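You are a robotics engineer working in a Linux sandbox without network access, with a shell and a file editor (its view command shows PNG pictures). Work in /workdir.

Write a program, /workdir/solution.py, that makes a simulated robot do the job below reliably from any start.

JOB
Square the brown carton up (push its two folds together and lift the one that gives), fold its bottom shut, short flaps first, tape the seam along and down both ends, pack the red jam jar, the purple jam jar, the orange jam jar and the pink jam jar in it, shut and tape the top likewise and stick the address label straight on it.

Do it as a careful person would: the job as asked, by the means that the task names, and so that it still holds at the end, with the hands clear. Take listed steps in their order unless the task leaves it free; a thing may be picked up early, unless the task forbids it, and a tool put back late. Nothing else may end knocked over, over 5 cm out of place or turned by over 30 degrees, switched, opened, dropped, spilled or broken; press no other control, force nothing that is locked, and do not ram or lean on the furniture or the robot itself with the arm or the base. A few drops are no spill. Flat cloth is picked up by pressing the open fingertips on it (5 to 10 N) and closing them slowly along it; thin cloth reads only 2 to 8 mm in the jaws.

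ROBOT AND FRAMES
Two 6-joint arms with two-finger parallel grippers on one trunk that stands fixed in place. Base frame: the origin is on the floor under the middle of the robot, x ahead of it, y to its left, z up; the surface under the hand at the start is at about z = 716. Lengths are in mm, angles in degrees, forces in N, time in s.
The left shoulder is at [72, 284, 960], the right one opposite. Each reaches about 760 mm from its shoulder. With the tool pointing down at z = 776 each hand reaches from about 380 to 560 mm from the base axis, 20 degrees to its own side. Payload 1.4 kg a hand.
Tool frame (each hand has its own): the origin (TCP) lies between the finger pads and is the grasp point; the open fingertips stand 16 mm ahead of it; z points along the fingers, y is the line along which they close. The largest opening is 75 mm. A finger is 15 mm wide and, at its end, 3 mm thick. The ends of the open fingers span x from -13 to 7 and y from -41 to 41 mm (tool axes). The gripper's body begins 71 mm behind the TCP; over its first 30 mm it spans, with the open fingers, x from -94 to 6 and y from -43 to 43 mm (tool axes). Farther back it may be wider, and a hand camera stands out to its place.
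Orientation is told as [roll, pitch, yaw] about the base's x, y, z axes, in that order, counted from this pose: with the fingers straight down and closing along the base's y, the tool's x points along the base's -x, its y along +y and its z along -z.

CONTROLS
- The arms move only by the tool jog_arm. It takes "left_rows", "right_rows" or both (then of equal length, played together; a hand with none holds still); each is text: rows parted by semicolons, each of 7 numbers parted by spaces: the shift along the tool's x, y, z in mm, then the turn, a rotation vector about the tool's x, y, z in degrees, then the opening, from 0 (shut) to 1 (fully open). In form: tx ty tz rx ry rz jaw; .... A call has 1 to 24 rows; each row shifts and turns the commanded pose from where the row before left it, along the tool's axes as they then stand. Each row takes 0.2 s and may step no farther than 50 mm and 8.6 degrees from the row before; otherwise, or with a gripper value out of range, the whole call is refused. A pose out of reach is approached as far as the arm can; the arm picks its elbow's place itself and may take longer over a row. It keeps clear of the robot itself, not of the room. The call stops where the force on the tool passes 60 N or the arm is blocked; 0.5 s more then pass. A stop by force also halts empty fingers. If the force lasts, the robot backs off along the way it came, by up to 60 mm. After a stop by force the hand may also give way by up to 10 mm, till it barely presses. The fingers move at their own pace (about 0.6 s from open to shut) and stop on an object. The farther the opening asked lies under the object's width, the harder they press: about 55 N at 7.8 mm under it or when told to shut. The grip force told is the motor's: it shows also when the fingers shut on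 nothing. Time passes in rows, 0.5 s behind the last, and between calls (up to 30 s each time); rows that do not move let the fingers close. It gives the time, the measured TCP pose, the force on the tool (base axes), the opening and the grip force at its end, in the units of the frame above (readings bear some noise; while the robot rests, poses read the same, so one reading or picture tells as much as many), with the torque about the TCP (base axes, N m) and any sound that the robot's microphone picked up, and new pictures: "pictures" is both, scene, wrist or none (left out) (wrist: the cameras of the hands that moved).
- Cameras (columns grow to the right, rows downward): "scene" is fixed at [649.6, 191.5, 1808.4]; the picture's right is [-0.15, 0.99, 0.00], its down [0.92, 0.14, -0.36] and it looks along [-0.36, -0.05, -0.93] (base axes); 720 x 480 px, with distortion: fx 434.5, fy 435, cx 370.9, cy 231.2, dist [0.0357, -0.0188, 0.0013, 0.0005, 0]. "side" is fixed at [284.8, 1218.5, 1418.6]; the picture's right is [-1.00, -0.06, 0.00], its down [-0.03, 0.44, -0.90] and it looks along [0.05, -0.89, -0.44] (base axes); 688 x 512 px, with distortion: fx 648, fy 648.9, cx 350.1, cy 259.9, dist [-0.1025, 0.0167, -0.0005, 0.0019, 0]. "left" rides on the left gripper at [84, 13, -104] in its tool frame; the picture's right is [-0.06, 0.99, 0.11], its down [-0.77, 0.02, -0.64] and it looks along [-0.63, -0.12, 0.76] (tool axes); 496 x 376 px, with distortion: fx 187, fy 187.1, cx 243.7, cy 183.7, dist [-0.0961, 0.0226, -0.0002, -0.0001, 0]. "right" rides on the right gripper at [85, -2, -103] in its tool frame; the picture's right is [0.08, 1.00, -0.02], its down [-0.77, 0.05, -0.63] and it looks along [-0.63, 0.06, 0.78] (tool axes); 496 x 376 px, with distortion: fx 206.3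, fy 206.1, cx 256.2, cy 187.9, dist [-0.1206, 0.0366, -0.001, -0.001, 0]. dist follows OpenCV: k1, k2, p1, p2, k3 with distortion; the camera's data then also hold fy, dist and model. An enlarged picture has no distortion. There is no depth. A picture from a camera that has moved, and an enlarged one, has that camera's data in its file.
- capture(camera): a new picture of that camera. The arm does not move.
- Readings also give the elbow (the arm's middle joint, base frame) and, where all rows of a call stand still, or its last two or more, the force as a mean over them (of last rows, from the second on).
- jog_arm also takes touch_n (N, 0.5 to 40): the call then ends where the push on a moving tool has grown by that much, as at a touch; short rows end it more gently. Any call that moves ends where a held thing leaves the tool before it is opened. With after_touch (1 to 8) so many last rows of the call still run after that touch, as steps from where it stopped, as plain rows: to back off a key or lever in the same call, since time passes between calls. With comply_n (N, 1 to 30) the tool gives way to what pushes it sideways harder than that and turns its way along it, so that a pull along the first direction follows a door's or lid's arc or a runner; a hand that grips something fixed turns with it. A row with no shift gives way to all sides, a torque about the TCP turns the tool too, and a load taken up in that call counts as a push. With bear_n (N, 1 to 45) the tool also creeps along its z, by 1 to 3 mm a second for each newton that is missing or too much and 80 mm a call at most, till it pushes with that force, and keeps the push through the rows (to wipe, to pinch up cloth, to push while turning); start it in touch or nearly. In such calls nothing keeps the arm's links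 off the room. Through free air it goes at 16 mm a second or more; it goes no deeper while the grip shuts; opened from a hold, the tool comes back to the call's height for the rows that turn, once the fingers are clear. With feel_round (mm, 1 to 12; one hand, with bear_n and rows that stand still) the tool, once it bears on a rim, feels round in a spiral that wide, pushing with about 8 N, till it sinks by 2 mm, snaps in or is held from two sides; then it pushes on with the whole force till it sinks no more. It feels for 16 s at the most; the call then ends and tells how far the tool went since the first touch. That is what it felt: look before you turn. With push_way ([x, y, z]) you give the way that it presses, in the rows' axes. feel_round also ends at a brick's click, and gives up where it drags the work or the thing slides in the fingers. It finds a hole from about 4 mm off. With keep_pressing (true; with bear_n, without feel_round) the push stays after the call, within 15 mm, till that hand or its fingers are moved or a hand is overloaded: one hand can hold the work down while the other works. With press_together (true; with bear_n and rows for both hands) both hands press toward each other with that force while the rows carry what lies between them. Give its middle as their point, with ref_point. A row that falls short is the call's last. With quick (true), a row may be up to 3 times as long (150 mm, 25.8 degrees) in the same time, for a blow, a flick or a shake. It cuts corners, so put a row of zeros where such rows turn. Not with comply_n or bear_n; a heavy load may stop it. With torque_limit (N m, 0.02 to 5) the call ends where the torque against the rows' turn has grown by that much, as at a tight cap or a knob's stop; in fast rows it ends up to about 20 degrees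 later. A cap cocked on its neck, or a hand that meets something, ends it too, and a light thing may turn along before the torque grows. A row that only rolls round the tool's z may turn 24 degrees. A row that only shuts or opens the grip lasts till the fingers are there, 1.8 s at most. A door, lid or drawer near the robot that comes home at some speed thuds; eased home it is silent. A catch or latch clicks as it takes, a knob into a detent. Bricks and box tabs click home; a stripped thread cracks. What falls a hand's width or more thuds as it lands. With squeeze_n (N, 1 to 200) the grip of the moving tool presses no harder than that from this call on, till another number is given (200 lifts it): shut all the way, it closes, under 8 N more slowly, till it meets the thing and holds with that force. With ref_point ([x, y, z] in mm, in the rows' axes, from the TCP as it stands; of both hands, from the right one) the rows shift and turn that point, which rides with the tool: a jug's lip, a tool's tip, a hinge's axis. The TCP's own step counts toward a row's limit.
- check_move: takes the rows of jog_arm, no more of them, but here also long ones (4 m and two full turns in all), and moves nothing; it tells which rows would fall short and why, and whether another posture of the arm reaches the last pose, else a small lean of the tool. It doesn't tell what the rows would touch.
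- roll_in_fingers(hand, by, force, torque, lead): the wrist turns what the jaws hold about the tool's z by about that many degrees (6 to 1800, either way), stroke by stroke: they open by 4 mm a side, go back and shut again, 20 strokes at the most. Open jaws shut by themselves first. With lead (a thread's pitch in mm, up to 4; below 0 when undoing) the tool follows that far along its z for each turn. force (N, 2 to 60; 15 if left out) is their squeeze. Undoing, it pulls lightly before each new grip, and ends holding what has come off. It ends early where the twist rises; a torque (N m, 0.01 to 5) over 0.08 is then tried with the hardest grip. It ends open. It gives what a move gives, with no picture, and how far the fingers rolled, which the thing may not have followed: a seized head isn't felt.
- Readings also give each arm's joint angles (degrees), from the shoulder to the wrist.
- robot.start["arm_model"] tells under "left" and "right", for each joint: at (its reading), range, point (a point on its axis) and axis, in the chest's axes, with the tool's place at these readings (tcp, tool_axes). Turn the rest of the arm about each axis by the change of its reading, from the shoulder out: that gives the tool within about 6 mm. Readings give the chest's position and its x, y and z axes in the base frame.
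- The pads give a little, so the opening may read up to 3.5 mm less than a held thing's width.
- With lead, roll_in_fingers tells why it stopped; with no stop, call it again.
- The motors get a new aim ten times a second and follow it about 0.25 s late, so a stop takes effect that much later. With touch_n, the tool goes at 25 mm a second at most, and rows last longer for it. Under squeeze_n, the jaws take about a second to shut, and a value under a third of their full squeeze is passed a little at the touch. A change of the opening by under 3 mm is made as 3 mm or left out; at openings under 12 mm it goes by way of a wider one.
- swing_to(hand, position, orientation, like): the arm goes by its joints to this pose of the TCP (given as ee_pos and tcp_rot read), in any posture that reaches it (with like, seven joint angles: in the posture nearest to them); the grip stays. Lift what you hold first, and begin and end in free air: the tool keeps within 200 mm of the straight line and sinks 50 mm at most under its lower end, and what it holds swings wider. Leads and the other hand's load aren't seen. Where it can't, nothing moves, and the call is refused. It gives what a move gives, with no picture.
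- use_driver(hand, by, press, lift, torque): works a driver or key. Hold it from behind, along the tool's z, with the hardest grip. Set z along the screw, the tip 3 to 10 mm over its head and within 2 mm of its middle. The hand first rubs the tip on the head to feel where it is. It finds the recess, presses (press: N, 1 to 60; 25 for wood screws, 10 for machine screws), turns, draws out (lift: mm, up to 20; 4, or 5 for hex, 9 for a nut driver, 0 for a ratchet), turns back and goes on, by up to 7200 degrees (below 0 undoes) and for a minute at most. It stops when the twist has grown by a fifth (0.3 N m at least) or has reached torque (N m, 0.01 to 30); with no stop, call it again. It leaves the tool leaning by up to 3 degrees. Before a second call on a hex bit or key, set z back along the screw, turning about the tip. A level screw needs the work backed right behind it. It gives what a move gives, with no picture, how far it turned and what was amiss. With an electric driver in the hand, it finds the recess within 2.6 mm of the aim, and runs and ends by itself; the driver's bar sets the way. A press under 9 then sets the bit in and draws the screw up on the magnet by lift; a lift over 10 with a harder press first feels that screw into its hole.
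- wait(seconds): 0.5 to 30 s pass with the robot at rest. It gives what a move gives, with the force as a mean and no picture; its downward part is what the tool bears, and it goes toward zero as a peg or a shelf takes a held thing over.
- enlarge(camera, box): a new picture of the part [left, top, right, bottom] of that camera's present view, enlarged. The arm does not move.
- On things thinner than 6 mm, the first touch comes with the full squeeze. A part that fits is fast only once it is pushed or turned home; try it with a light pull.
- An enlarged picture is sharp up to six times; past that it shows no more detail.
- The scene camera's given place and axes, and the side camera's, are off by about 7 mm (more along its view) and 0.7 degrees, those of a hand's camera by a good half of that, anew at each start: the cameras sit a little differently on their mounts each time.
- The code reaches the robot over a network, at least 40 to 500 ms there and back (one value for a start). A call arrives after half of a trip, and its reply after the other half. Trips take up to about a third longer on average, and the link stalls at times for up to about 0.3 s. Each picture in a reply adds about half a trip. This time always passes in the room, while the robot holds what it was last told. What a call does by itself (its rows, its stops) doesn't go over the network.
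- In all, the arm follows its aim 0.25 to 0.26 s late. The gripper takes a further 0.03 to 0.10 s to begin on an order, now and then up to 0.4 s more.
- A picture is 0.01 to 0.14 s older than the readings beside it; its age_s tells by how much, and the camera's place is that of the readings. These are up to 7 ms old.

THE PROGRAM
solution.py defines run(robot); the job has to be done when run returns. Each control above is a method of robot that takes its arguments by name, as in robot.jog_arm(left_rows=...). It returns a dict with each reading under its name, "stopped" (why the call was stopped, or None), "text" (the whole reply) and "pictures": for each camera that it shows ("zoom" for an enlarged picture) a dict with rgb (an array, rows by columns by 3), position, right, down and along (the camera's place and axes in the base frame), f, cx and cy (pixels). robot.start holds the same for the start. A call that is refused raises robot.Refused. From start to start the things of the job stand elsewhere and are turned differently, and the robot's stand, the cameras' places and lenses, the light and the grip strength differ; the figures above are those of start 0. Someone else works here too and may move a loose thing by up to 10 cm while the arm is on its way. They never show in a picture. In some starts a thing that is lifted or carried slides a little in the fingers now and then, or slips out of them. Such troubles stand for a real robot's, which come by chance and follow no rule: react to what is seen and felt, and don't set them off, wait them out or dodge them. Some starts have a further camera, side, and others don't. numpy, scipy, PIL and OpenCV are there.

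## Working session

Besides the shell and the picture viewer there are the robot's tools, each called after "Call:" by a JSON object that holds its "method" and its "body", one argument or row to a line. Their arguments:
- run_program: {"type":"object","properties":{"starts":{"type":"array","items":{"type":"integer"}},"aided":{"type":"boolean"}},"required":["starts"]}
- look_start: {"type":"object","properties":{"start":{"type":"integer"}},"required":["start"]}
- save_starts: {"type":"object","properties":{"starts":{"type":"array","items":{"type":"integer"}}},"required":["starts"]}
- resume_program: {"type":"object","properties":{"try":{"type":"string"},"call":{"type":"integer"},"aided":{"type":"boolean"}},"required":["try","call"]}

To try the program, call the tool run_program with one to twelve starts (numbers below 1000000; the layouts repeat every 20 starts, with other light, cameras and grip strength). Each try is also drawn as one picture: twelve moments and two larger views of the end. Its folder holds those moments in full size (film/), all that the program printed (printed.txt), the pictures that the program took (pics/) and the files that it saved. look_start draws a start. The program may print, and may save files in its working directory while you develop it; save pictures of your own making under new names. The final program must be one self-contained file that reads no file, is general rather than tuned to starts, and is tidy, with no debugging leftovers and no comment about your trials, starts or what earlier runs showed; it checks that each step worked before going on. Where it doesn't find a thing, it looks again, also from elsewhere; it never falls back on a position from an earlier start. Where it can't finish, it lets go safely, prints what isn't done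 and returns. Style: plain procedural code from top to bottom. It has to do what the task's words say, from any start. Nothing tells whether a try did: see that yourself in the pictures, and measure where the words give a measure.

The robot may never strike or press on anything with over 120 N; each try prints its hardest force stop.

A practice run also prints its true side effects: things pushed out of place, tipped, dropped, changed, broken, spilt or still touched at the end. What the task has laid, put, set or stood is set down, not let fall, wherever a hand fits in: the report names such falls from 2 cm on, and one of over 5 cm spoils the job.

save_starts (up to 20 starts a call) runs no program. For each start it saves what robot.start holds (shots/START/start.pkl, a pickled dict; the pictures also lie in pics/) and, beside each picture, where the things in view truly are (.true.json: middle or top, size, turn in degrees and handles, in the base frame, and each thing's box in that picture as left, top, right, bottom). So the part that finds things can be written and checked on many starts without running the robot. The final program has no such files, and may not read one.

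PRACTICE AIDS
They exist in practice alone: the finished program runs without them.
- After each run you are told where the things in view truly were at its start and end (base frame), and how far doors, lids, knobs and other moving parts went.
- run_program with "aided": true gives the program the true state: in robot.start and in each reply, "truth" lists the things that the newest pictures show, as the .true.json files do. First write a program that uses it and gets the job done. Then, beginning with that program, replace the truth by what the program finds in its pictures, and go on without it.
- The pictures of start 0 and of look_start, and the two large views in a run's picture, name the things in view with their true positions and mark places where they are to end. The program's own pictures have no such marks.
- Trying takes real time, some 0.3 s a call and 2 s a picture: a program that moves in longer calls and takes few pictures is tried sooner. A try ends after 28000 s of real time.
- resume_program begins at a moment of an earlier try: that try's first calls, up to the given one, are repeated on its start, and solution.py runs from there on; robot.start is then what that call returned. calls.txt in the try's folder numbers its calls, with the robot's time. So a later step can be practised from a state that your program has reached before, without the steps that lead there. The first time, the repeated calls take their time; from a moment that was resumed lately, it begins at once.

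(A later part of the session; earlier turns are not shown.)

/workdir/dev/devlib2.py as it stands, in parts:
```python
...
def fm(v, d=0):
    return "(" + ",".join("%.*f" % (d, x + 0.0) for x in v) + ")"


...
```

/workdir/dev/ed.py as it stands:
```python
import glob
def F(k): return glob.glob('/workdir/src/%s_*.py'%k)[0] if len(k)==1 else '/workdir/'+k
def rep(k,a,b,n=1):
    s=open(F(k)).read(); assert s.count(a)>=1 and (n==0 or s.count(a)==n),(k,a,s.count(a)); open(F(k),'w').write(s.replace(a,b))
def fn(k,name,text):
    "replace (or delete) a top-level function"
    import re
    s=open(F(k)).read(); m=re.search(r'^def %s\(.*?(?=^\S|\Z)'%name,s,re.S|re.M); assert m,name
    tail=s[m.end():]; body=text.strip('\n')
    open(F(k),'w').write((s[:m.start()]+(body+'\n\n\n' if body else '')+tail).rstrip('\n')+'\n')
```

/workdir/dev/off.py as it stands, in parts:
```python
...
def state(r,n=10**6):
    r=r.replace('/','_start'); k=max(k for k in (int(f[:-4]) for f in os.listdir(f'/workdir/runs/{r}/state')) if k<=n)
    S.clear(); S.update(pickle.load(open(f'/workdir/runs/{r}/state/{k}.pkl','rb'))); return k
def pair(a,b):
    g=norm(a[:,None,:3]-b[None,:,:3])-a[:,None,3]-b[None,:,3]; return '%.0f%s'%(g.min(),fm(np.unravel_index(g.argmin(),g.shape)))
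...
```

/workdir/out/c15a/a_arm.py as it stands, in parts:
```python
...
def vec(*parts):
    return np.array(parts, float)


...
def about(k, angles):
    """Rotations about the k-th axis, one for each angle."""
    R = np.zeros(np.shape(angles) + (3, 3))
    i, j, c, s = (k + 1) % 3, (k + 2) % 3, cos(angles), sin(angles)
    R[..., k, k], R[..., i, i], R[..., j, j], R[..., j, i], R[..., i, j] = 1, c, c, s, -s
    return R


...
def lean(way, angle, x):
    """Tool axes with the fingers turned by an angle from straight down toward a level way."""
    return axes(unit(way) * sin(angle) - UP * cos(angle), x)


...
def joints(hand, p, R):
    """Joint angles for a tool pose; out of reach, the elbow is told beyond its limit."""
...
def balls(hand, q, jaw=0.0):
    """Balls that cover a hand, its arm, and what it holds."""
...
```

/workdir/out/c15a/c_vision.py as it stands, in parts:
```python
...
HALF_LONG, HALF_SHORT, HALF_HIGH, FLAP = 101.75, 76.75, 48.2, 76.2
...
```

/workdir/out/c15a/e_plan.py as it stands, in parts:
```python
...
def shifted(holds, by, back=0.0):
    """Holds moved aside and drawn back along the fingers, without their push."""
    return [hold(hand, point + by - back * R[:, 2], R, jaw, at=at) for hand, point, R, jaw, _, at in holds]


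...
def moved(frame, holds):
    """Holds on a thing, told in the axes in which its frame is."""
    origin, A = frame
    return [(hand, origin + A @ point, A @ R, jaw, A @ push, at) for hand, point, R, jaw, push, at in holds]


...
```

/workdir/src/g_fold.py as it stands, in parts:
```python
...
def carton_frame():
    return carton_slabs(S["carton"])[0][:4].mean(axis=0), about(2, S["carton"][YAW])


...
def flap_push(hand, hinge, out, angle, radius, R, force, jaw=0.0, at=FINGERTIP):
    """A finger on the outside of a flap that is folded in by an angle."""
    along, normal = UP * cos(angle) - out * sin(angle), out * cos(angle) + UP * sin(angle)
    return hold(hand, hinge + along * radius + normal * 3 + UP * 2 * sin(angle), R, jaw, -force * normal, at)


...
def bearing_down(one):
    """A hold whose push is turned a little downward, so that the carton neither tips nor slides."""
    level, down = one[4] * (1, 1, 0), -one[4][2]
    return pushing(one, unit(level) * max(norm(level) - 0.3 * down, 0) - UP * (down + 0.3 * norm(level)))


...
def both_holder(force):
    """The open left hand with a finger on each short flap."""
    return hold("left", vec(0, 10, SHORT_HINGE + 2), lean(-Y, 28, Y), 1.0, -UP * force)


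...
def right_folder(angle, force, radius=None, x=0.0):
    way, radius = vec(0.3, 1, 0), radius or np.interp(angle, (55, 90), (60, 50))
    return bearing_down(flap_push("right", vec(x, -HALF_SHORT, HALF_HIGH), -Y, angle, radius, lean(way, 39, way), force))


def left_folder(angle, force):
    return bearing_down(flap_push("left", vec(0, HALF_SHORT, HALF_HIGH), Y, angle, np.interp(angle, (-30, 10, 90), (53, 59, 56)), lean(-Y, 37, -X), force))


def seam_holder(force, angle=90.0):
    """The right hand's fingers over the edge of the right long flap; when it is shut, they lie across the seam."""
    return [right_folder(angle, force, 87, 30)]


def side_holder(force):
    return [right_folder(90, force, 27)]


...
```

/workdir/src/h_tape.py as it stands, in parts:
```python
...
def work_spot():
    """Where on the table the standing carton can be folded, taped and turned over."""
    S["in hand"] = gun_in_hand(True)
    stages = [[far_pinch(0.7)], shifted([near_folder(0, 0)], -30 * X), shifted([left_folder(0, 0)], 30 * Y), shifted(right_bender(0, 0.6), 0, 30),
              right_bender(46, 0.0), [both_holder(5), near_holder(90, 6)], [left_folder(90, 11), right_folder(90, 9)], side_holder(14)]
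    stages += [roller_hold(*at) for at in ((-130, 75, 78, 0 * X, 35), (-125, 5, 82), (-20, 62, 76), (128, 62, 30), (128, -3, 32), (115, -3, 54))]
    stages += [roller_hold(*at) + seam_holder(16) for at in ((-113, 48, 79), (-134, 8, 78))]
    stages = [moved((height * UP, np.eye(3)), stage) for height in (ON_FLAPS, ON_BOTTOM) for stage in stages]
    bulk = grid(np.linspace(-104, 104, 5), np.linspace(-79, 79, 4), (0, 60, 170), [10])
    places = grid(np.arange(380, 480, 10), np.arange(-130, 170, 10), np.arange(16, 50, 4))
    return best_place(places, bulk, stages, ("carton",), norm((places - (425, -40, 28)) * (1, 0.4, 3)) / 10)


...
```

```bash
cd /workdir && cat > /tmp/h.py <<'E'
exec(open('/workdir/dev/off.py').read())
state('090/44',165); fr=carton_frame()
def Q(h):
    hand,pt,R,j,_,at=moved(fr,[h])[0]; return joints(hand,pt-R@at,R)
def B(h): return balls(h[0],Q(h),h[3])
for r,roll,x in ((50,0,0),(57,0,0),(57,15,0),(57,-15,0),(57,25,0),(57,-25,0),(57,0,-15),(57,0,15)):
    def rf(a):
        h=right_folder(a,0,r,x); return (*h[:2],h[2]@about(2,roll),*h[3:])
    L=[shifted([both_holder(0)],v)[0] for v in (0*X,vec(0,11,27),vec(0,22,54),vec(0,41,87))]
    print(r,roll,x,[pair(B(l),B(rf(a))) for l,a in zip(L,(66,70,72,76))],pair(B(left_folder(90,0)),B(rf(90))),fm(Q(rf(66))))
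E
python3 /tmp/h.py
```

```text
50 0 0 ['-4(19,18)', '19(8,18)', '4(8,18)', '13(8,18)'] 42(0,0) (12,35,85,63,51,87)
57 0 0 ['-10(19,18)', '16(19,18)', '0(8,18)', '7(8,18)'] 35(0,0) (13,35,85,62,51,88)
57 15 0 ['-5(19,18)', '18(11,18)', '9(8,18)', '18(8,18)'] 35(0,0) (13,32,89,61,51,103)
57 -15 0 ['3(19,18)', '9(12,18)', '-1(12,18)', '10(8,18)'] 35(0,0) (13,37,81,64,51,74)
57 25 0 ['5(19,18)', '22(11,18)', '20(8,18)', '31(8,18)'] 35(0,0) (13,30,91,60,51,114)
57 -25 0 ['15(8,2)', '8(12,18)', '1(12,18)', '19(8,18)'] 35(0,0) (13,39,78,65,51,64)
57 0 -15 ['-1(19,18)', '13(12,18)', '4(8,18)', '10(8,18)'] 38(0,0) (12,32,90,61,51,87)
57 0 15 ['-14(19,18)', '13(19,18)', '1(8,18)', '8(8,18)'] 36(0,0) (13,38,80,64,51,89)
```

```bash
cd /workdir && cat > /tmp/e.py <<'E'
exec(open('/workdir/dev/ed.py').read())
fn('g','right_folder','''
def right_finger(angle, force, radius, x=0.0, roll=0.0):
    way = vec(0.3, 1, 0)
    return bearing_down(flap_push("right", vec(x, -HALF_SHORT, HALF_HIGH), -Y, angle, radius, lean(way, 39, way) @ about(2, roll), force))


def right_folder(angle, force):
    """The right hand on the right long flap, rolled so that its camera passes the left hand."""
    return right_finger(angle, force, np.interp(angle, (50, 90), (60, 50)), roll=20)
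''')
rep('g','return [right_folder(angle, force, 87, 30)]','return [right_finger(angle, force, 87, 30)]')
rep('g','return [right_folder(90, force, 27)]','return [right_finger(90, force, 27)]')
E
python3 /tmp/e.py; python3 dev/dry2.py "$(cat dev/whole.txt)" "[1,10,11]"; ./mk
```

```text
1 25s |loo spot (430,-50,32) 29 park (392,372,-84) 30 |rea g93 |squ [10]flat goal (490,-20,-80) 30 |sta pinch left 52 5 25 |shu |tur |shu |ret g32 |sti
10 31s |loo spot (400,80,44) 21 park (232,548,-60) 14 |rea g43 |squ [10]flat goal (460,210,-70) 9 [33]~lean r 18 |sta pinch left 52 15 24 |shu |tur [115]~lean l 21 [119]~lean r 19 |shu |ret g113 |sti
11 37s |loo spot (390,-60,40) 21 park (232,468,-52) 30 |rea g53 |squ [11]flat goal (450,-60,-70) 20 |sta pinch left 60 0 25 |shu [92]ARMS 9 [93]HANDS tape_nea:90 (34,26) -13 |tur [116]~lean l 19 |shu |ret g79 |sti
```

```bash
cd /workdir && sed -i 's/\[left_folder(90, 11), right_folder(90, 9)\], side_holder/[left_folder(90, 11), right_finger(90, 9, 50)], side_holder/' src/h_tape.py && grep -c "right_finger" src/h_tape.py && python3 dev/dry2.py 'get_to_know_arms=take_stock=lambda r:None
look_round(robot); note_carton(resting(lying(S["spot"], ON_BOTTOM)[0], (S["spot"][2], 90, 0), 90, 90, np.zeros(4))); watch_carton(robot); spread_long_flaps(robot); let_go(robot)' "[1,11,14]"; ./mk
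```

```text
1
1 6s [0]spot (430,-40,28) 30 [0]park (392,372,-84) 30 [6]~lean l 10 [8]~lean r 18
11 6s [0]spot (390,-60,40) 21 [0]park (232,468,-52) 30 [8]~lean r 19
14 5s [0]spot (450,-20,32) 30 [0]park (376,436,-68) 30 [1]~lean r 13 [2]~lean r 13 [3]~lean r 13 [6]~lean l 8 [8]~lean r 15
```

Call:
{"method": "run_program", "body": {
  "starts": [54,51,53,57,60,41,46,47,48,49,52,58],
  "aided": true
}}

```text
start 54: the program ran to its end; ended at 1087 s after 648 calls; force stops 0; side effects: none; picture: runs/091_start54/film.png
truly, at the start (base frame, mm): brown carton middle [450.0, 0.0, 717.0], turned -75.0 degrees; jam jar middle [528.0, -445.0, 753.0], turned 168.0 degrees; brown carton inside top [409.0, -10.0, 794.0], turned -75.0 degrees; jam jar middle [460.0, -366.0, 753.0], turned -82.0 degrees; jam jar middle [366.0, -404.0, 753.0], turned -10.0 degrees; jam jar middle [414.0, -466.0, 753.0], turned -165.0 degrees; address label middle [540.0, 400.0, 790.0], turned -119.0 degrees; label feeder middle [563.0, 387.0, 753.0], turned -119.0 degrees; red tape gun middle [476.0, 210.0, 744.0], turned 16.0 degrees; brown carton back bottom flap middle [404.0, -167.0, 726.0], turned to 0.0 degrees (shut 90.0, open 0.0); brown carton right bottom flap middle [414.0, -190.0, 720.0], turned to -0.0 degrees (shut 90.0, open 0.0); brown carton back wall middle [488.0, -145.0, 726.0], turned to 178.0 degrees (shut 90.0, open 0.0); brown carton right wall middle [494.0, -169.0, 720.0], turned to 2.0 degrees (shut 90.0, open 0.0); jar tray middle [447.0, -422.0, 721.0], turned -161.0 degrees; brown carton front bottom flap middle [366.0, -22.0, 717.0], turned to 0.0 degrees (shut 90.0, open 0.0); brown carton left bottom flap middle [364.0, 4.0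, 723.0], turned to 0.0 degrees (shut 90.0, open 0.0)
truly, at the end (base frame, mm): brown carton middle [498.0, -98.0, 765.0], turned -146.0 degrees; jam jar middle [478.0, 20.0, 755.0], turned 51.0 degrees; brown carton inside top [455.0, -35.0, 723.0], turned -146.0 degrees; jam jar middle [517.0, -41.0, 755.0], turned 43.0 degrees; jam jar middle [398.0, -27.0, 755.0], turned -41.0 degrees; jam jar middle [440.0, -88.0, 755.0], turned -40.0 degrees; address label middle [540.0, 400.0, 790.0], turned -119.0 degrees; brown carton back top flap middle [416.0, 30.0, 851.0], turned to 2.6 degrees (shut 90.0, open 0.0); brown carton front top flap middle [481.0, -74.0, 838.0], turned to 50.4 degrees (shut 90.0, open 0.0); brown carton right top flap middle [404.0, -71.0, 810.0], turned to 88.3 degrees (shut 90.0, open 0.0); brown carton left top flap middle [508.0, 3.0, 812.0], turned to 85.6 degrees (shut 90.0, open 0.0); brown carton back wall middle [415.0, 31.0, 765.0], turned to 88.4 degrees (shut 90.0, open 0.0); brown carton right wall middle [372.0, -91.0, 765.0], turned to 91.6 degrees (shut 90.0, open 0.0); brown carton left wall middle [540.0, 24.0, 765.0], turned to 91.6 degrees (shut 90.0, open 0.0); brown carton back bottom flap middle [436.0, -1.0, 717.0], turned to 90.0 degrees (shut 90.0, open 0.0); brown carton front bottom flap middle [476.0, -67.0, 717.0], turned to 90.0 degrees (shut 90.0, open 0.0)
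truly, parts that move: brown carton back bottom flap turns from 90 (shut) to 0 (open) degrees: 0 at the start, -81.3 to 90.3 on the way, 90 at the end; brown carton right bottom flap turns from 90 (shut) to 0 (open) degrees: -0 at the start, -0.4 to 102.3 on the way, 89.7 at the end; brown carton back wall turns from 90 (shut) to 0 (open) degrees: 178 at the start, 45 to 178 on the way, 88.4 at the end; brown carton right wall turns from 90 (shut) to 0 (open) degrees: 2 at the start, 2 to 135 on the way, 91.6 at the end; brown carton front bottom flap turns from 90 (shut) to 0 (open) degrees: 0 at the start, -0.1 to 90.3 on the way, 90 at the end; brown carton left bottom flap turns from 90 (shut) to 0 (open) degrees: 0 at the start, -3 to 100 on the way, 89.7 at the end; soap bar drawer slides from 0 (shut) to 270 (open) mm: 0 at the start, 0 to 0 on the way, 0 at the end; brown carton left wall turns from 90 (shut) to 0 (open) degrees: 2 at the start, 2 to 106.8 on the way, 91.6 at the end
Could not shut and tape the top: the flap does not fold.
Could not shut and tape the top: the flap does not fold.
Could not shut and tape the top: the flap does not fold.
Could not shut and tape the top: the flap does not fold.
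Not done: shut and tape the top, put the tape gun back, stick the label on.

start 51: the program ran to its end; ended at 1024 s after 449 calls; force stops 0; side effects: none; picture: runs/091_start51/film.png
truly, at the start (base frame, mm): brown carton middle [348.0, 9.0, 730.0], turned -93.0 degrees; jam jar middle [367.0, -402.0, 765.0], turned 61.0 degrees; brown carton inside top [306.0, 11.0, 807.0], turned -93.0 degrees; jam jar middle [301.0, -464.0, 765.0], turned 128.0 degrees; jam jar middle [327.0, -524.0, 765.0], turned -150.0 degrees; jam jar middle [400.0, -490.0, 765.0], turned -28.0 degrees; address label middle [375.0, 349.0, 803.0], turned -93.0 degrees; brown carton left bottom flap middle [267.0, 38.0, 736.0], turned to 0.0 degrees (shut 90.0, open 0.0); brown carton front bottom flap middle [261.0, 13.0, 730.0], turned to 0.0 degrees (shut 90.0, open 0.0); soap bar drawer middle [186.0, -799.0, 784.0], slid to 0.0 (shut 0.0, open 270.0); brown carton left wall middle [349.0, 34.0, 736.0], turned to 2.0 degrees (shut 90.0, open 0.0); hand towel middle [155.0, -862.0, 889.0], its own corners [[0.0, -1087.0, 889.0], [299.0, -1088.0, 889.0], [304.0, -645.0, 889.0], [5.0, -644.0, 889.0]], 100% lying open; brown carton back bottom flap middle [253.0, -136.0, 739.0], turned to 0.0 degrees (shut 90.0, open 0.0); brown carton back wall middle [340.0, -141.0, 739.0], turned to 178.0 degrees (shut 90.0, open 0.0); brown carton right bottom flap middle [256.0, -162.0, 732.0], turned to -0.0 degrees (shut 90.0, open 0.0); brown carton right wall middle [338.0, -166.0, 732.0], turned to 2.0 degrees (shut 90.0, open 0.0)
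truly, at the end (base frame, mm): brown carton middle [425.0, -109.0, 852.0], turned 41.0 degrees; jam jar middle [367.0, -402.0, 765.0], turned 61.0 degrees; brown carton inside top [374.0, -51.0, 894.0], turned 41.0 degrees; jam jar middle [301.0, -464.0, 765.0], turned 128.0 degrees; jam jar middle [327.0, -524.0, 765.0], turned -150.0 degrees; jam jar middle [400.0, -490.0, 765.0], turned -28.0 degrees; address label middle [375.0, 349.0, 803.0], turned -93.0 degrees; brown carton front bottom flap middle [405.0, -86.0, 924.0], turned to 52.0 degrees (shut 90.0, open 0.0); brown carton back bottom flap middle [344.0, -15.0, 924.0], turned to 52.0 degrees (shut 90.0, open 0.0); red tape gun middle [228.0, 459.0, 757.0], turned -52.0 degrees; brown carton right bottom flap middle [422.0, -9.0, 898.0], turned to 87.2 degrees (shut 90.0, open 0.0); brown carton left bottom flap middle [327.0, -93.0, 898.0], turned to 87.2 degrees (shut 90.0, open 0.0); brown carton back wall middle [324.0, 7.0, 852.0], turned to 90.3 degrees (shut 90.0, open 0.0); brown carton left wall middle [298.0, -118.0, 852.0], turned to 89.7 degrees (shut 90.0, open 0.0); label feeder middle [401.0, 348.0, 766.0], turned -93.0 degrees; brown carton right top flap middle [451.0, 16.0, 770.0], turned to 0.8 degrees (shut 90.0, open 0.0)
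truly, parts that move: brown carton left bottom flap turns from 90 (shut) to 0 (open) degrees: 0 at the start, -3.1 to 100.7 on the way, 87.2 at the end; brown carton front bottom flap turns from 90 (shut) to 0 (open) degrees: 0 at the start, -0.1 to 90.3 on the way, 52 at the end; soap bar drawer slides from 0 (shut) to 270 (open) mm: 0 at the start, 0 to 0 on the way, 0 at the end; brown carton left wall turns from 90 (shut) to 0 (open) degrees: 2 at the start, 2 to 135 on the way, 89.7 at the end; brown carton back bottom flap turns from 90 (shut) to 0 (open) degrees: 0 at the start, -72.5 to 90.4 on the way, 52 at the end; brown carton back wall turns from 90 (shut) to 0 (open) degrees: 178 at the start, 45 to 178 on the way, 90.3 at the end; brown carton right bottom flap turns from 90 (shut) to 0 (open) degrees: -0 at the start, -0.1 to 102.3 on the way, 87.2 at the end; brown carton right wall turns from 90 (shut) to 0 (open) degrees: 2 at the start, 2 to 135 on the way, 89.8 at the end
Could not shut and tape the bottom: row 1 (row 1: the arm would meet the other arm; short by 28.0 mm and 0.0 degrees).
Could not shut and tape the bottom: row 1 (row 1: the arm would meet the other arm; short by 23.0 mm and 0.0 degrees).
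Could not shut and tape the bottom: row 1 (row 1: the arm would meet the other arm; short by 18.0 mm and 0.0 degrees).
Could not shut and tape the bottom: row 1 (row 1: the arm would meet the other arm; short by 21.0 mm and 1.0 degrees).
Not done: shut and tape the bottom, turn the carton over, set the carton straight, pack the red jam jar, pack the purple jam jar, pack the orange jam jar, pack the pink jam jar, shut and tape the top, put the tape gun back, stick the label on.

start 53: the program ran to its end; ended at 194 s after 132 calls; force stops 0; side effects: none; picture: runs/091_start53/film.png
truly, at the start (base frame, mm): jam jar middle [455.0, -335.0, 751.0], turned 73.0 degrees; brown carton inside top [295.0, 97.0, 790.0], turned -99.0 degrees; jam jar middle [413.0, -236.0, 751.0], turned 63.0 degrees; jam jar middle [391.0, -371.0, 751.0], turned 72.0 degrees; jam jar middle [347.0, -274.0, 751.0], turned -46.0 degrees; address label middle [362.0, 433.0, 787.0], turned -83.0 degrees; brown carton back bottom flap middle [228.0, -44.0, 723.0], turned to 0.0 degrees (shut 90.0, open 0.0); brown carton front bottom flap middle [252.0, 104.0, 714.0], turned to 0.0 degrees (shut 90.0, open 0.0); brown carton left bottom flap middle [259.0, 129.0, 720.0], turned to 0.0 degrees (shut 90.0, open 0.0); brown carton back wall middle [313.0, -57.0, 723.0], turned to 178.0 degrees (shut 90.0, open 0.0); soap bar drawer middle [209.0, -726.0, 767.0], slid to 0.0 (shut 0.0, open 270.0); brown carton left wall middle [341.0, 115.0, 720.0], turned to 2.0 degrees (shut 90.0, open 0.0); hand towel middle [179.0, -790.0, 873.0], its own corners [[31.0, -1019.0, 873.0], [330.0, -1011.0, 873.0], [322.0, -569.0, 873.0], [23.0, -577.0, 873.0]], 100% lying open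; brown carton right wall middle [309.0, -82.0, 716.0], turned to 2.0 degrees (shut 90.0, open 0.0); brown carton back top flap middle [398.0, -71.0, 723.0], turned to 0.0 degrees (shut 90.0, open 0.0); brown carton left top flap middle [422.0, 102.0, 720.0], turned to 0.0 degrees (shut 90.0, open 0.0)
truly, at the end (base frame, mm): brown carton middle [337.0, 91.0, 714.0], turned -99.0 degrees; jam jar middle [455.0, -335.0, 751.0], turned 73.0 degrees; brown carton inside top [295.0, 97.0, 790.0], turned -99.0 degrees; jam jar middle [413.0, -236.0, 751.0], turned 63.0 degrees; jam jar middle [391.0, -371.0, 751.0], turned 72.0 degrees; jam jar middle [347.0, -274.0, 751.0], turned -46.0 degrees; address label middle [362.0, 433.0, 787.0], turned -83.0 degrees; red tape gun middle [204.0, 488.0, 741.0], turned -43.0 degrees; label feeder middle [388.0, 436.0, 749.0], turned -83.0 degrees
truly, parts that move: brown carton back bottom flap turns from 90 (shut) to 0 (open) degrees: 0 at the start, 0 to 0 on the way, 0 at the end; brown carton front bottom flap turns from 90 (shut) to 0 (open) degrees: 0 at the start, 0 to 0 on the way, 0 at the end; brown carton left bottom flap turns from 90 (shut) to 0 (open) degrees: 0 at the start, 0 to 0 on the way, 0 at the end; brown carton back wall turns from 90 (shut) to 0 (open) degrees: 178 at the start, 178 to 178 on the way, 178 at the end; soap bar drawer slides from 0 (shut) to 270 (open) mm: 0 at the start, 0 to 0 on the way, 0 at the end; brown carton left wall turns from 90 (shut) to 0 (open) degrees: 2 at the start, 2 to 2 on the way, 2 at the end; brown carton right wall turns from 90 (shut) to 0 (open) degrees: 2 at the start, 2 to 2 on the way, 2 at the end; brown carton back top flap turns from 90 (shut) to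 0 (open) degrees: 0 at the start, 0 to 0 on the way, 0 at the end
Could not lay the tape gun ready: stopped in row 1 (left hand): the arm was blocked (arm near the robot's body); the commanded pose is now the measured one.
The left arm keeps its count for now: it found no way there; nothing moved
Could not lay the tape gun ready: row 1 (row 1: the arm would meet the robot's body; short by 21.0 mm and 2.0 degrees).
Could not lay the tape gun ready: row 1 (row 1: the arm would meet the robot's body; short by 30.0 mm and 5.0 degrees).
Could not lay the tape gun ready: row 1 (row 1: the arm would meet the robot's body; short by 30.0 mm and 5.0 degrees).
Not done: lay the tape gun ready, square the carton up, stand the carton up, shut and tape the bottom, turn the carton over, set the carton straight, pack the red jam jar, pack the purple jam jar, pack the orange jam jar, pack the pink jam jar, shut and tape the top, put the tape gun back, stick the label on.

start 57: the program ran to its end; ended at 1385 s after 809 calls; force stops 0; side effects: none; picture: runs/091_start57/film.png
truly, at the start (base frame, mm): brown carton middle [413.0, -35.0, 726.0], turned -88.0 degrees; jam jar middle [502.0, -402.0, 765.0], turned 76.0 degrees; brown carton inside top [371.0, -36.0, 803.0], turned -88.0 degrees; jam jar middle [463.0, -479.0, 765.0], turned 95.0 degrees; jam jar middle [534.0, -498.0, 765.0], turned -80.0 degrees; jam jar middle [436.0, -386.0, 765.0], turned 14.0 degrees; address label middle [367.0, 360.0, 799.0], turned -115.0 degrees; label feeder middle [390.0, 349.0, 762.0], turned -115.0 degrees; hand towel middle [302.0, -889.0, 885.0], its own corners [[166.0, -1126.0, 885.0], [464.0, -1102.0, 885.0], [433.0, -661.0, 885.0], [135.0, -684.0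, 885.0]], 100% lying open; soap bar drawer middle [328.0, -824.0, 780.0], slid to 0.0 (shut 0.0, open 270.0); red tape gun middle [424.0, 184.0, 753.0], turned 2.0 degrees; jar tray middle [482.0, -444.0, 730.0], turned -171.0 degrees; piston middle [488.0, 406.0, 573.0], turned -88.0 degrees; brown carton left bottom flap middle [330.0, -13.0, 732.0], turned to 0.0 degrees (shut 90.0, open 0.0)
truly, at the end (base frame, mm): brown carton middle [461.0, -109.0, 774.0], turned -141.0 degrees; jam jar middle [425.0, 8.0, 767.0], turned 24.0 degrees; brown carton inside top [413.0, -49.0, 732.0], turned -141.0 degrees; jam jar middle [466.0, -49.0, 767.0], turned -138.0 degrees; jam jar middle [354.0, -42.0, 767.0], turned 144.0 degrees; jam jar middle [396.0, -103.0, 767.0], turned 141.0 degrees; address label middle [367.0, 360.0, 799.0], turned -115.0 degrees; brown carton front top flap middle [437.0, -79.0, 822.0], turned to 90.3 degrees (shut 90.0, open 0.0); brown carton left top flap middle [464.0, -8.0, 818.0], turned to 90.0 degrees (shut 90.0, open 0.0); brown carton back top flap middle [392.0, -17.0, 822.0], turned to 90.2 degrees (shut 90.0, open 0.0); brown carton right top flap middle [365.0, -89.0, 818.0], turned to 90.0 degrees (shut 90.0, open 0.0); red tape gun middle [582.0, 400.0, 753.0], turned -60.0 degrees; brown carton left wall middle [494.0, 16.0, 774.0], turned to 91.4 degrees (shut 90.0, open 0.0); brown carton back wall middle [368.0, 13.0, 774.0], turned to 88.6 degrees (shut 90.0, open 0.0); brown carton right wall middle [335.0, -112.0, 774.0], turned to 91.4 degrees (shut 90.0, open 0.0); brown carton left bottom flap middle [464.0, -8.0, 730.0], turned to 89.7 degrees (shut 90.0, open 0.0)
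truly, parts that move: soap bar drawer slides from 0 (shut) to 270 (open) mm: 0 at the start, 0 to 0 on the way, 0 at the end; brown carton left bottom flap turns from 90 (shut) to 0 (open) degrees: 0 at the start, -3 to 99.4 on the way, 89.7 at the end; brown carton back bottom flap turns from 90 (shut) to 0 (open) degrees: 0 at the start, -64.7 to 90.3 on the way, 90 at the end; brown carton back wall turns from 90 (shut) to 0 (open) degrees: 178 at the start, 45 to 178 on the way, 88.6 at the end; brown carton back top flap turns from 90 (shut) to 0 (open) degrees: 0 at the start, -1.2 to 90.3 on the way, 90.2 at the end; brown carton left wall turns from 90 (shut) to 0 (open) degrees: 2 at the start, 2 to 135 on the way, 91.4 at the end; brown carton front bottom flap turns from 90 (shut) to 0 (open) degrees: 0 at the start, -0.8 to 90.3 on the way, 90 at the end; brown carton right bottom flap turns from 90 (shut) to 0 (open) degrees: -0 at the start, -0 to 101.9 on the way, 89.7 at the end
Could not shut and tape the top: the flap does not fold.
Could not shut and tape the top: the flap does not fold.
Could not shut and tape the top: the flap does not fold.
Could not shut and tape the top: the tape did not run from end to end.
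Not done: shut and tape the top, put the tape gun back, stick the label on.

start 60: the program ran to its end; ended at 862 s after 457 calls; force stops 0; side effects: none; picture: runs/091_start60/film.png
truly, at the start (base frame, mm): brown carton middle [369.0, 43.0, 718.0], turned -121.0 degrees; jam jar middle [200.0, -473.0, 756.0], turned 165.0 degrees; brown carton inside top [333.0, 65.0, 794.0], turned -121.0 degrees; jam jar middle [276.0, -470.0, 756.0], turned 31.0 degrees; jam jar middle [204.0, -359.0, 756.0], turned -46.0 degrees; jam jar middle [298.0, -369.0, 756.0], turned 140.0 degrees; address label middle [305.0, 418.0, 791.0], turned -88.0 degrees; brown carton back bottom flap middle [218.0, -41.0, 727.0], turned to 0.0 degrees (shut 90.0, open 0.0); brown carton back wall middle [292.0, -85.0, 727.0], turned to 178.0 degrees (shut 90.0, open 0.0); jar tray middle [259.0, -417.0, 721.0], turned 173.0 degrees; brown carton right bottom flap middle [208.0, -64.0, 720.0], turned to -0.0 degrees (shut 90.0, open 0.0); brown carton right wall middle [279.0, -107.0, 720.0], turned to 2.0 degrees (shut 90.0, open 0.0); brown carton front bottom flap middle [295.0, 88.0, 718.0], turned to 0.0 degrees (shut 90.0, open 0.0); brown carton left bottom flap middle [311.0, 107.0, 724.0], turned to 0.0 degrees (shut 90.0, open 0.0); brown carton left wall middle [382.0, 65.0, 724.0], turned to 2.0 degrees (shut 90.0, open 0.0); brown carton back top flap middle [366.0, -129.0, 727.0], turned to 0.0 degrees (shut 90.0, open 0.0)
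truly, at the end (base frame, mm): brown carton middle [458.0, -65.0, 840.0], turned 36.0 degrees; jam jar middle [200.0, -473.0, 756.0], turned 165.0 degrees; brown carton inside top [412.0, -4.0, 882.0], turned 36.0 degrees; jam jar middle [276.0, -470.0, 756.0], turned 31.0 degrees; jam jar middle [204.0, -359.0, 756.0], turned -46.0 degrees; jam jar middle [298.0, -369.0, 756.0], turned 140.0 degrees; address label middle [305.0, 418.0, 791.0], turned -88.0 degrees; brown carton front bottom flap middle [440.0, -41.0, 912.0], turned to 51.9 degrees (shut 90.0, open 0.0); brown carton back bottom flap middle [384.0, 34.0, 912.0], turned to 51.9 degrees (shut 90.0, open 0.0); brown carton right bottom flap middle [463.0, 34.0, 886.0], turned to 87.1 degrees (shut 90.0, open 0.0); brown carton left bottom flap middle [361.0, -41.0, 886.0], turned to 87.1 degrees (shut 90.0, open 0.0); brown carton right wall middle [494.0, 57.0, 840.0], turned to 89.9 degrees (shut 90.0, open 0.0); brown carton back wall middle [366.0, 58.0, 840.0], turned to 90.1 degrees (shut 90.0, open 0.0); brown carton left wall middle [330.0, -64.0, 840.0], turned to 89.9 degrees (shut 90.0, open 0.0); brown carton right top flap middle [494.0, 57.0, 757.0], turned to 0.1 degrees (shut 90.0, open 0.0); brown carton front top flap middle [457.0, -65.0, 753.0], turned to 1.0 degrees (shut 90.0, open 0.0)
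truly, parts that move: brown carton back bottom flap turns from 90 (shut) to 0 (open) degrees: 0 at the start, -67.7 to 90.3 on the way, 51.9 at the end; brown carton back wall turns from 90 (shut) to 0 (open) degrees: 178 at the start, 45 to 178 on the way, 90.1 at the end; brown carton right bottom flap turns from 90 (shut) to 0 (open) degrees: -0 at the start, -0.2 to 100.6 on the way, 87.1 at the end; brown carton right wall turns from 90 (shut) to 0 (open) degrees: 2 at the start, 2 to 135 on the way, 89.9 at the end; brown carton front bottom flap turns from 90 (shut) to 0 (open) degrees: 0 at the start, -0.1 to 90.3 on the way, 51.9 at the end; brown carton left bottom flap turns from 90 (shut) to 0 (open) degrees: 0 at the start, -3.4 to 101.1 on the way, 87.1 at the end; brown carton left wall turns from 90 (shut) to 0 (open) degrees: 2 at the start, 2 to 135 on the way, 89.9 at the end; brown carton back top flap turns from 90 (shut) to 0 (open) degrees: 0 at the start, -2.4 to 1.7 on the way, 1 at the end
Could not shut and tape the bottom: row 1 (row 1: the arm would meet the other arm; short by 21.0 mm and 0.0 degrees).
Could not shut and tape the bottom: stopped in row 16 (left hand): the held thing left the tool; the commanded pose is now the measured one.
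Could not shut and tape the bottom: the tape gun was not found.
Could not shut and tape the bottom: the tape gun was not found.
Not done: shut and tape the bottom, turn the carton over, set the carton straight, pack the red jam jar, pack the purple jam jar, pack the orange jam jar, pack the pink jam jar, shut and tape the top, put the tape gun back, stick the label on.

start 41: the program ran to its end; ended at 1003 s after 639 calls; force stops 0; side effects: none; picture: runs/091_start41/film.png
truly, at the start (base frame, mm): brown carton middle [471.0, -79.0, 725.0], turned -97.0 degrees; jam jar middle [461.0, -507.0, 761.0], turned -11.0 degrees; brown carton inside top [430.0, -74.0, 802.0], turned -97.0 degrees; jam jar middle [385.0, -395.0, 761.0], turned -39.0 degrees; jam jar middle [359.0, -484.0, 761.0], turned 137.0 degrees; jam jar middle [467.0, -445.0, 761.0], turned 53.0 degrees; address label middle [544.0, 339.0, 799.0], turned -69.0 degrees; brown carton right bottom flap middle [369.0, -243.0, 728.0], turned to -0.0 degrees (shut 90.0, open 0.0); label feeder middle [568.0, 348.0, 761.0], turned -69.0 degrees; brown carton back bottom flap middle [368.0, -218.0, 734.0], turned to 0.0 degrees (shut 90.0, open 0.0); jar tray middle [420.0, -450.0, 730.0], turned -25.0 degrees; red tape gun middle [478.0, 178.0, 753.0], turned -3.0 degrees; brown carton back wall middle [454.0, -228.0, 734.0], turned to 178.0 degrees (shut 90.0, open 0.0); brown carton back top flap middle [539.0, -238.0, 734.0], turned to 0.0 degrees (shut 90.0, open 0.0); brown carton front bottom flap middle [386.0, -69.0, 725.0], turned to 0.0 degrees (shut 90.0, open 0.0); brown carton left bottom flap middle [392.0, -44.0, 732.0], turned to 0.0 degrees (shut 90.0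, open 0.0)
truly, at the end (base frame, mm): brown carton middle [481.0, -115.0, 773.0], turned -147.0 degrees; jam jar middle [460.0, 4.0, 763.0], turned 4.0 degrees; brown carton inside top [438.0, -51.0, 731.0], turned -147.0 degrees; jam jar middle [498.0, -53.0, 763.0], turned 85.0 degrees; jam jar middle [383.0, -43.0, 763.0], turned 80.0 degrees; jam jar middle [421.0, -102.0, 763.0], turned 178.0 degrees; address label middle [544.0, 339.0, 799.0], turned -69.0 degrees; brown carton back top flap middle [402.0, 11.0, 859.0], turned to 7.6 degrees (shut 90.0, open 0.0); brown carton front top flap middle [464.0, -90.0, 846.0], turned to 50.6 degrees (shut 90.0, open 0.0); brown carton right top flap middle [387.0, -85.0, 819.0], turned to 88.1 degrees (shut 90.0, open 0.0); brown carton left top flap middle [493.0, -14.0, 820.0], turned to 85.9 degrees (shut 90.0, open 0.0); brown carton back wall middle [399.0, 15.0, 773.0], turned to 88.7 degrees (shut 90.0, open 0.0); brown carton right wall middle [355.0, -105.0, 773.0], turned to 91.3 degrees (shut 90.0, open 0.0); brown carton left wall middle [525.0, 6.0, 773.0], turned to 91.3 degrees (shut 90.0, open 0.0); brown carton back bottom flap middle [420.0, -16.0, 725.0], turned to 90.0 degrees (shut 90.0, open 0.0); brown carton front bottom flap middle [460.0, -83.0, 725.0], turned to 90.0 degrees (shut 90.0, open 0.0)
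truly, parts that move: brown carton right bottom flap turns from 90 (shut) to 0 (open) degrees: -0 at the start, -0.1 to 102.2 on the way, 89.7 at the end; brown carton back bottom flap turns from 90 (shut) to 0 (open) degrees: 0 at the start, -76.6 to 90.3 on the way, 90 at the end; brown carton back wall turns from 90 (shut) to 0 (open) degrees: 178 at the start, 45 to 178 on the way, 88.7 at the end; brown carton back top flap turns from 90 (shut) to 0 (open) degrees: 0 at the start, -2.6 to 18.7 on the way, 7.6 at the end; brown carton front bottom flap turns from 90 (shut) to 0 (open) degrees: 0 at the start, -0.1 to 90.3 on the way, 90 at the end; brown carton left bottom flap turns from 90 (shut) to 0 (open) degrees: 0 at the start, -3.6 to 102.4 on the way, 89.7 at the end; soap bar drawer slides from 0 (shut) to 270 (open) mm: 0 at the start, 0 to 0 on the way, 0 at the end; brown carton right wall turns from 90 (shut) to 0 (open) degrees: 2 at the start, 2 to 135 on the way, 91.3 at the end
Could not shut and tape the top: the flap does not fold.
Could not shut and tape the top: the flap does not fold.
Could not shut and tape the top: the flap does not fold.
Could not shut and tape the top: the flap does not fold.
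Not done: shut and tape the top, put the tape gun back, stick the label on.

start 46: the program ran to its end; ended at 1047 s after 641 calls; force stops 0; side effects: none; picture: runs/091_start46/film.png
truly, at the start (base frame, mm): brown carton middle [403.0, 57.0, 726.0], turned -77.0 degrees; jam jar middle [435.0, -270.0, 765.0], turned -175.0 degrees; brown carton inside top [362.0, 48.0, 803.0], turned -77.0 degrees; jam jar middle [530.0, -333.0, 765.0], turned -123.0 degrees; jam jar middle [535.0, -263.0, 765.0], turned -13.0 degrees; jam jar middle [437.0, -339.0, 765.0], turned 102.0 degrees; address label middle [500.0, 518.0, 799.0], turned -106.0 degrees; brown carton left bottom flap middle [317.0, 64.0, 733.0], turned to 0.0 degrees (shut 90.0, open 0.0); hand towel middle [317.0, -743.0, 885.0], its own corners [[172.0, -975.0, 885.0], [471.0, -962.0, 885.0], [456.0, -520.0, 885.0], [157.0, -532.0, 885.0]], 100% lying open; brown carton front bottom flap middle [319.0, 38.0, 726.0], turned to 0.0 degrees (shut 90.0, open 0.0); soap bar drawer middle [345.0, -678.0, 780.0], slid to 0.0 (shut 0.0, open 270.0); brown carton left wall middle [397.0, 82.0, 733.0], turned to 2.0 degrees (shut 90.0, open 0.0); brown carton back bottom flap middle [352.0, -108.0, 735.0], turned to 0.0 degrees (shut 90.0, open 0.0); brown carton left top flap middle [478.0, 100.0, 733.0], turned to 0.0 degrees (shut 90.0, open 0.0); brown carton right bottom flap middle [361.0, -132.0, 729.0], turned to -0.0 degrees (shut 90.0, open 0.0); brown carton back wall middle [436.0, -89.0, 735.0], turned to 178.0 degrees (shut 90.0, open 0.0)
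truly, at the end (base frame, mm): brown carton middle [475.0, -109.0, 774.0], turned -148.0 degrees; jam jar middle [455.0, 11.0, 767.0], turned 66.0 degrees; brown carton inside top [434.0, -44.0, 732.0], turned -148.0 degrees; jam jar middle [491.0, -47.0, 767.0], turned 59.0 degrees; jam jar middle [379.0, -34.0, 767.0], turned -72.0 degrees; jam jar middle [416.0, -95.0, 767.0], turned -137.0 degrees; address label middle [500.0, 518.0, 799.0], turned -106.0 degrees; brown carton back top flap middle [398.0, 22.0, 861.0], turned to 2.2 degrees (shut 90.0, open 0.0); brown carton front top flap middle [459.0, -84.0, 847.0], turned to 50.2 degrees (shut 90.0, open 0.0); brown carton right top flap middle [382.0, -77.0, 820.0], turned to 88.1 degrees (shut 90.0, open 0.0); brown carton left top flap middle [490.0, -9.0, 821.0], turned to 85.8 degrees (shut 90.0, open 0.0); brown carton back wall middle [397.0, 23.0, 774.0], turned to 88.7 degrees (shut 90.0, open 0.0); brown carton right wall middle [349.0, -96.0, 774.0], turned to 91.3 degrees (shut 90.0, open 0.0); brown carton left wall middle [523.0, 10.0, 774.0], turned to 91.3 degrees (shut 90.0, open 0.0); brown carton back bottom flap middle [417.0, -9.0, 726.0], turned to 90.0 degrees (shut 90.0, open 0.0); brown carton front bottom flap middle [455.0, -77.0, 726.0], turned to 90.0 degrees (shut 90.0, open 0.0)
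truly, parts that move: brown carton left bottom flap turns from 90 (shut) to 0 (open) degrees: 0 at the start, -2.6 to 98.2 on the way, 89.7 at the end; brown carton front bottom flap turns from 90 (shut) to 0 (open) degrees: 0 at the start, -2.1 to 90.3 on the way, 90 at the end; soap bar drawer slides from 0 (shut) to 270 (open) mm: 0 at the start, 0 to 0 on the way, 0 at the end; brown carton left wall turns from 90 (shut) to 0 (open) degrees: 2 at the start, 2 to 135 on the way, 91.3 at the end; brown carton back bottom flap turns from 90 (shut) to 0 (open) degrees: 0 at the start, -77.8 to 90.3 on the way, 90 at the end; brown carton left top flap turns from 90 (shut) to 0 (open) degrees: 0 at the start, -3.4 to 100 on the way, 85.8 at the end; brown carton right bottom flap turns from 90 (shut) to 0 (open) degrees: -0 at the start, -0.4 to 98.7 on the way, 89.7 at the end; brown carton back wall turns from 90 (shut) to 0 (open) degrees: 178 at the start, 45 to 178 on the way, 88.7 at the end
Could not shut and tape the top: the flap does not fold.
Could not shut and tape the top: the flap does not fold.
Could not shut and tape the top: the flap does not fold.
Could not shut and tape the top: the flap does not fold.
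Not done: shut and tape the top, put the tape gun back, stick the label on.

start 47: the program ran to its end; ended at 1175 s after 603 calls; force stops 0; side effects: none; picture: runs/091_start47/film.png
truly, at the start (base frame, mm): brown carton middle [425.0, -54.0, 725.0], turned -115.0 degrees; jam jar middle [413.0, -411.0, 763.0], turned 178.0 degrees; brown carton inside top [387.0, -36.0, 802.0], turned -115.0 degrees; jam jar middle [430.0, -517.0, 763.0], turned -149.0 degrees; jam jar middle [326.0, -513.0, 763.0], turned 113.0 degrees; jam jar middle [331.0, -434.0, 763.0], turned -36.0 degrees; address label middle [481.0, 346.0, 799.0], turned -104.0 degrees; brown carton right bottom flap middle [277.0, -178.0, 728.0], turned to -0.0 degrees (shut 90.0, open 0.0); brown carton back wall middle [363.0, -190.0, 734.0], turned to 178.0 degrees (shut 90.0, open 0.0); brown carton back bottom flap middle [284.0, -154.0, 734.0], turned to 0.0 degrees (shut 90.0, open 0.0); label feeder middle [506.0, 339.0, 761.0], turned -104.0 degrees; brown carton back top flap middle [441.0, -226.0, 734.0], turned to 0.0 degrees (shut 90.0, open 0.0); red tape gun middle [456.0, 195.0, 752.0], turned -5.0 degrees; jar tray middle [375.0, -462.0, 729.0], turned 176.0 degrees; brown carton front bottom flap middle [347.0, -18.0, 725.0], turned to 0.0 degrees (shut 90.0, open 0.0); brown carton left wall middle [436.0, -31.0, 732.0], turned to 2.0 degrees (shut 90.0, open 0.0)
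truly, at the end (base frame, mm): brown carton middle [472.0, -111.0, 773.0], turned -148.0 degrees; jam jar middle [448.0, 11.0, 765.0], turned 119.0 degrees; brown carton inside top [431.0, -46.0, 731.0], turned -148.0 degrees; jam jar middle [490.0, -50.0, 765.0], turned -27.0 degrees; jam jar middle [376.0, -39.0, 765.0], turned 103.0 degrees; jam jar middle [412.0, -99.0, 765.0], turned 86.0 degrees; address label middle [416.0, -27.0, 823.0], turned 122.0 degrees; hand towel middle [174.0, -869.0, 884.0], its own corners [[4.0, -1082.0, 884.0], [302.0, -1104.0, 884.0], [338.0, -663.0, 884.0], [40.0, -641.0, 884.0]], 100% lying open; soap bar drawer middle [210.0, -808.0, 779.0], slid to 0.0 (shut 0.0, open 270.0); jar tray middle [375.0, -462.0, 729.0], turned 176.0 degrees
truly, parts that move: brown carton right bottom flap turns from 90 (shut) to 0 (open) degrees: -0 at the start, -0.3 to 99 on the way, 89.7 at the end; brown carton back wall turns from 90 (shut) to 0 (open) degrees: 178 at the start, 45 to 178 on the way, 89.3 at the end; brown carton back bottom flap turns from 90 (shut) to 0 (open) degrees: 0 at the start, -74.8 to 90.3 on the way, 90 at the end; brown carton back top flap turns from 90 (shut) to 0 (open) degrees: 0 at the start, -1.9 to 90.3 on the way, 90.2 at the end; brown carton front bottom flap turns from 90 (shut) to 0 (open) degrees: 0 at the start, -1.2 to 90.3 on the way, 90 at the end; brown carton left wall turns from 90 (shut) to 0 (open) degrees: 2 at the start, 2 to 135 on the way, 90.7 at the end; soap bar drawer slides from 0 (shut) to 270 (open) mm: 0 at the start, 0 to 0 on the way, 0 at the end; moth block drawer slides from 0 (shut) to 270 (open) mm: 0 at the start, 0 to 0 on the way, 0 at the end
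The carton is packed, taped and labelled.

start 48: the program ran to its end; ended at 1194 s after 695 calls; force stops 0; side effects: none; picture: runs/091_start48/film.png
truly, at the start (base frame, mm): brown carton middle [490.0, 56.0, 728.0], turned -92.0 degrees; jam jar middle [404.0, -410.0, 764.0], turned 81.0 degrees; brown carton inside top [448.0, 58.0, 805.0], turned -92.0 degrees; jam jar middle [425.0, -314.0, 764.0], turned 14.0 degrees; jam jar middle [522.0, -363.0, 764.0], turned -23.0 degrees; jam jar middle [469.0, -422.0, 764.0], turned -18.0 degrees; address label middle [417.0, 453.0, 802.0], turned -76.0 degrees; label feeder middle [442.0, 459.0, 764.0], turned -76.0 degrees; hand towel middle [326.0, -770.0, 887.0], its own corners [[190.0, -1007.0, 887.0], [488.0, -983.0, 887.0], [457.0, -541.0, 887.0], [159.0, -565.0, 887.0]], 100% lying open; red tape gun middle [457.0, 305.0, 755.0], turned -5.0 degrees; soap bar drawer middle [352.0, -704.0, 782.0], slid to 0.0 (shut 0.0, open 270.0); jar tray middle [469.0, -369.0, 733.0], turned -112.0 degrees; brown carton left bottom flap middle [408.0, 84.0, 735.0], turned to 0.0 degrees (shut 90.0, open 0.0); brown carton front bottom flap middle [404.0, 59.0, 728.0], turned to 0.0 degrees (shut 90.0, open 0.0); brown carton left wall middle [491.0, 81.0, 735.0], turned to 2.0 degrees (shut 90.0, open 0.0)
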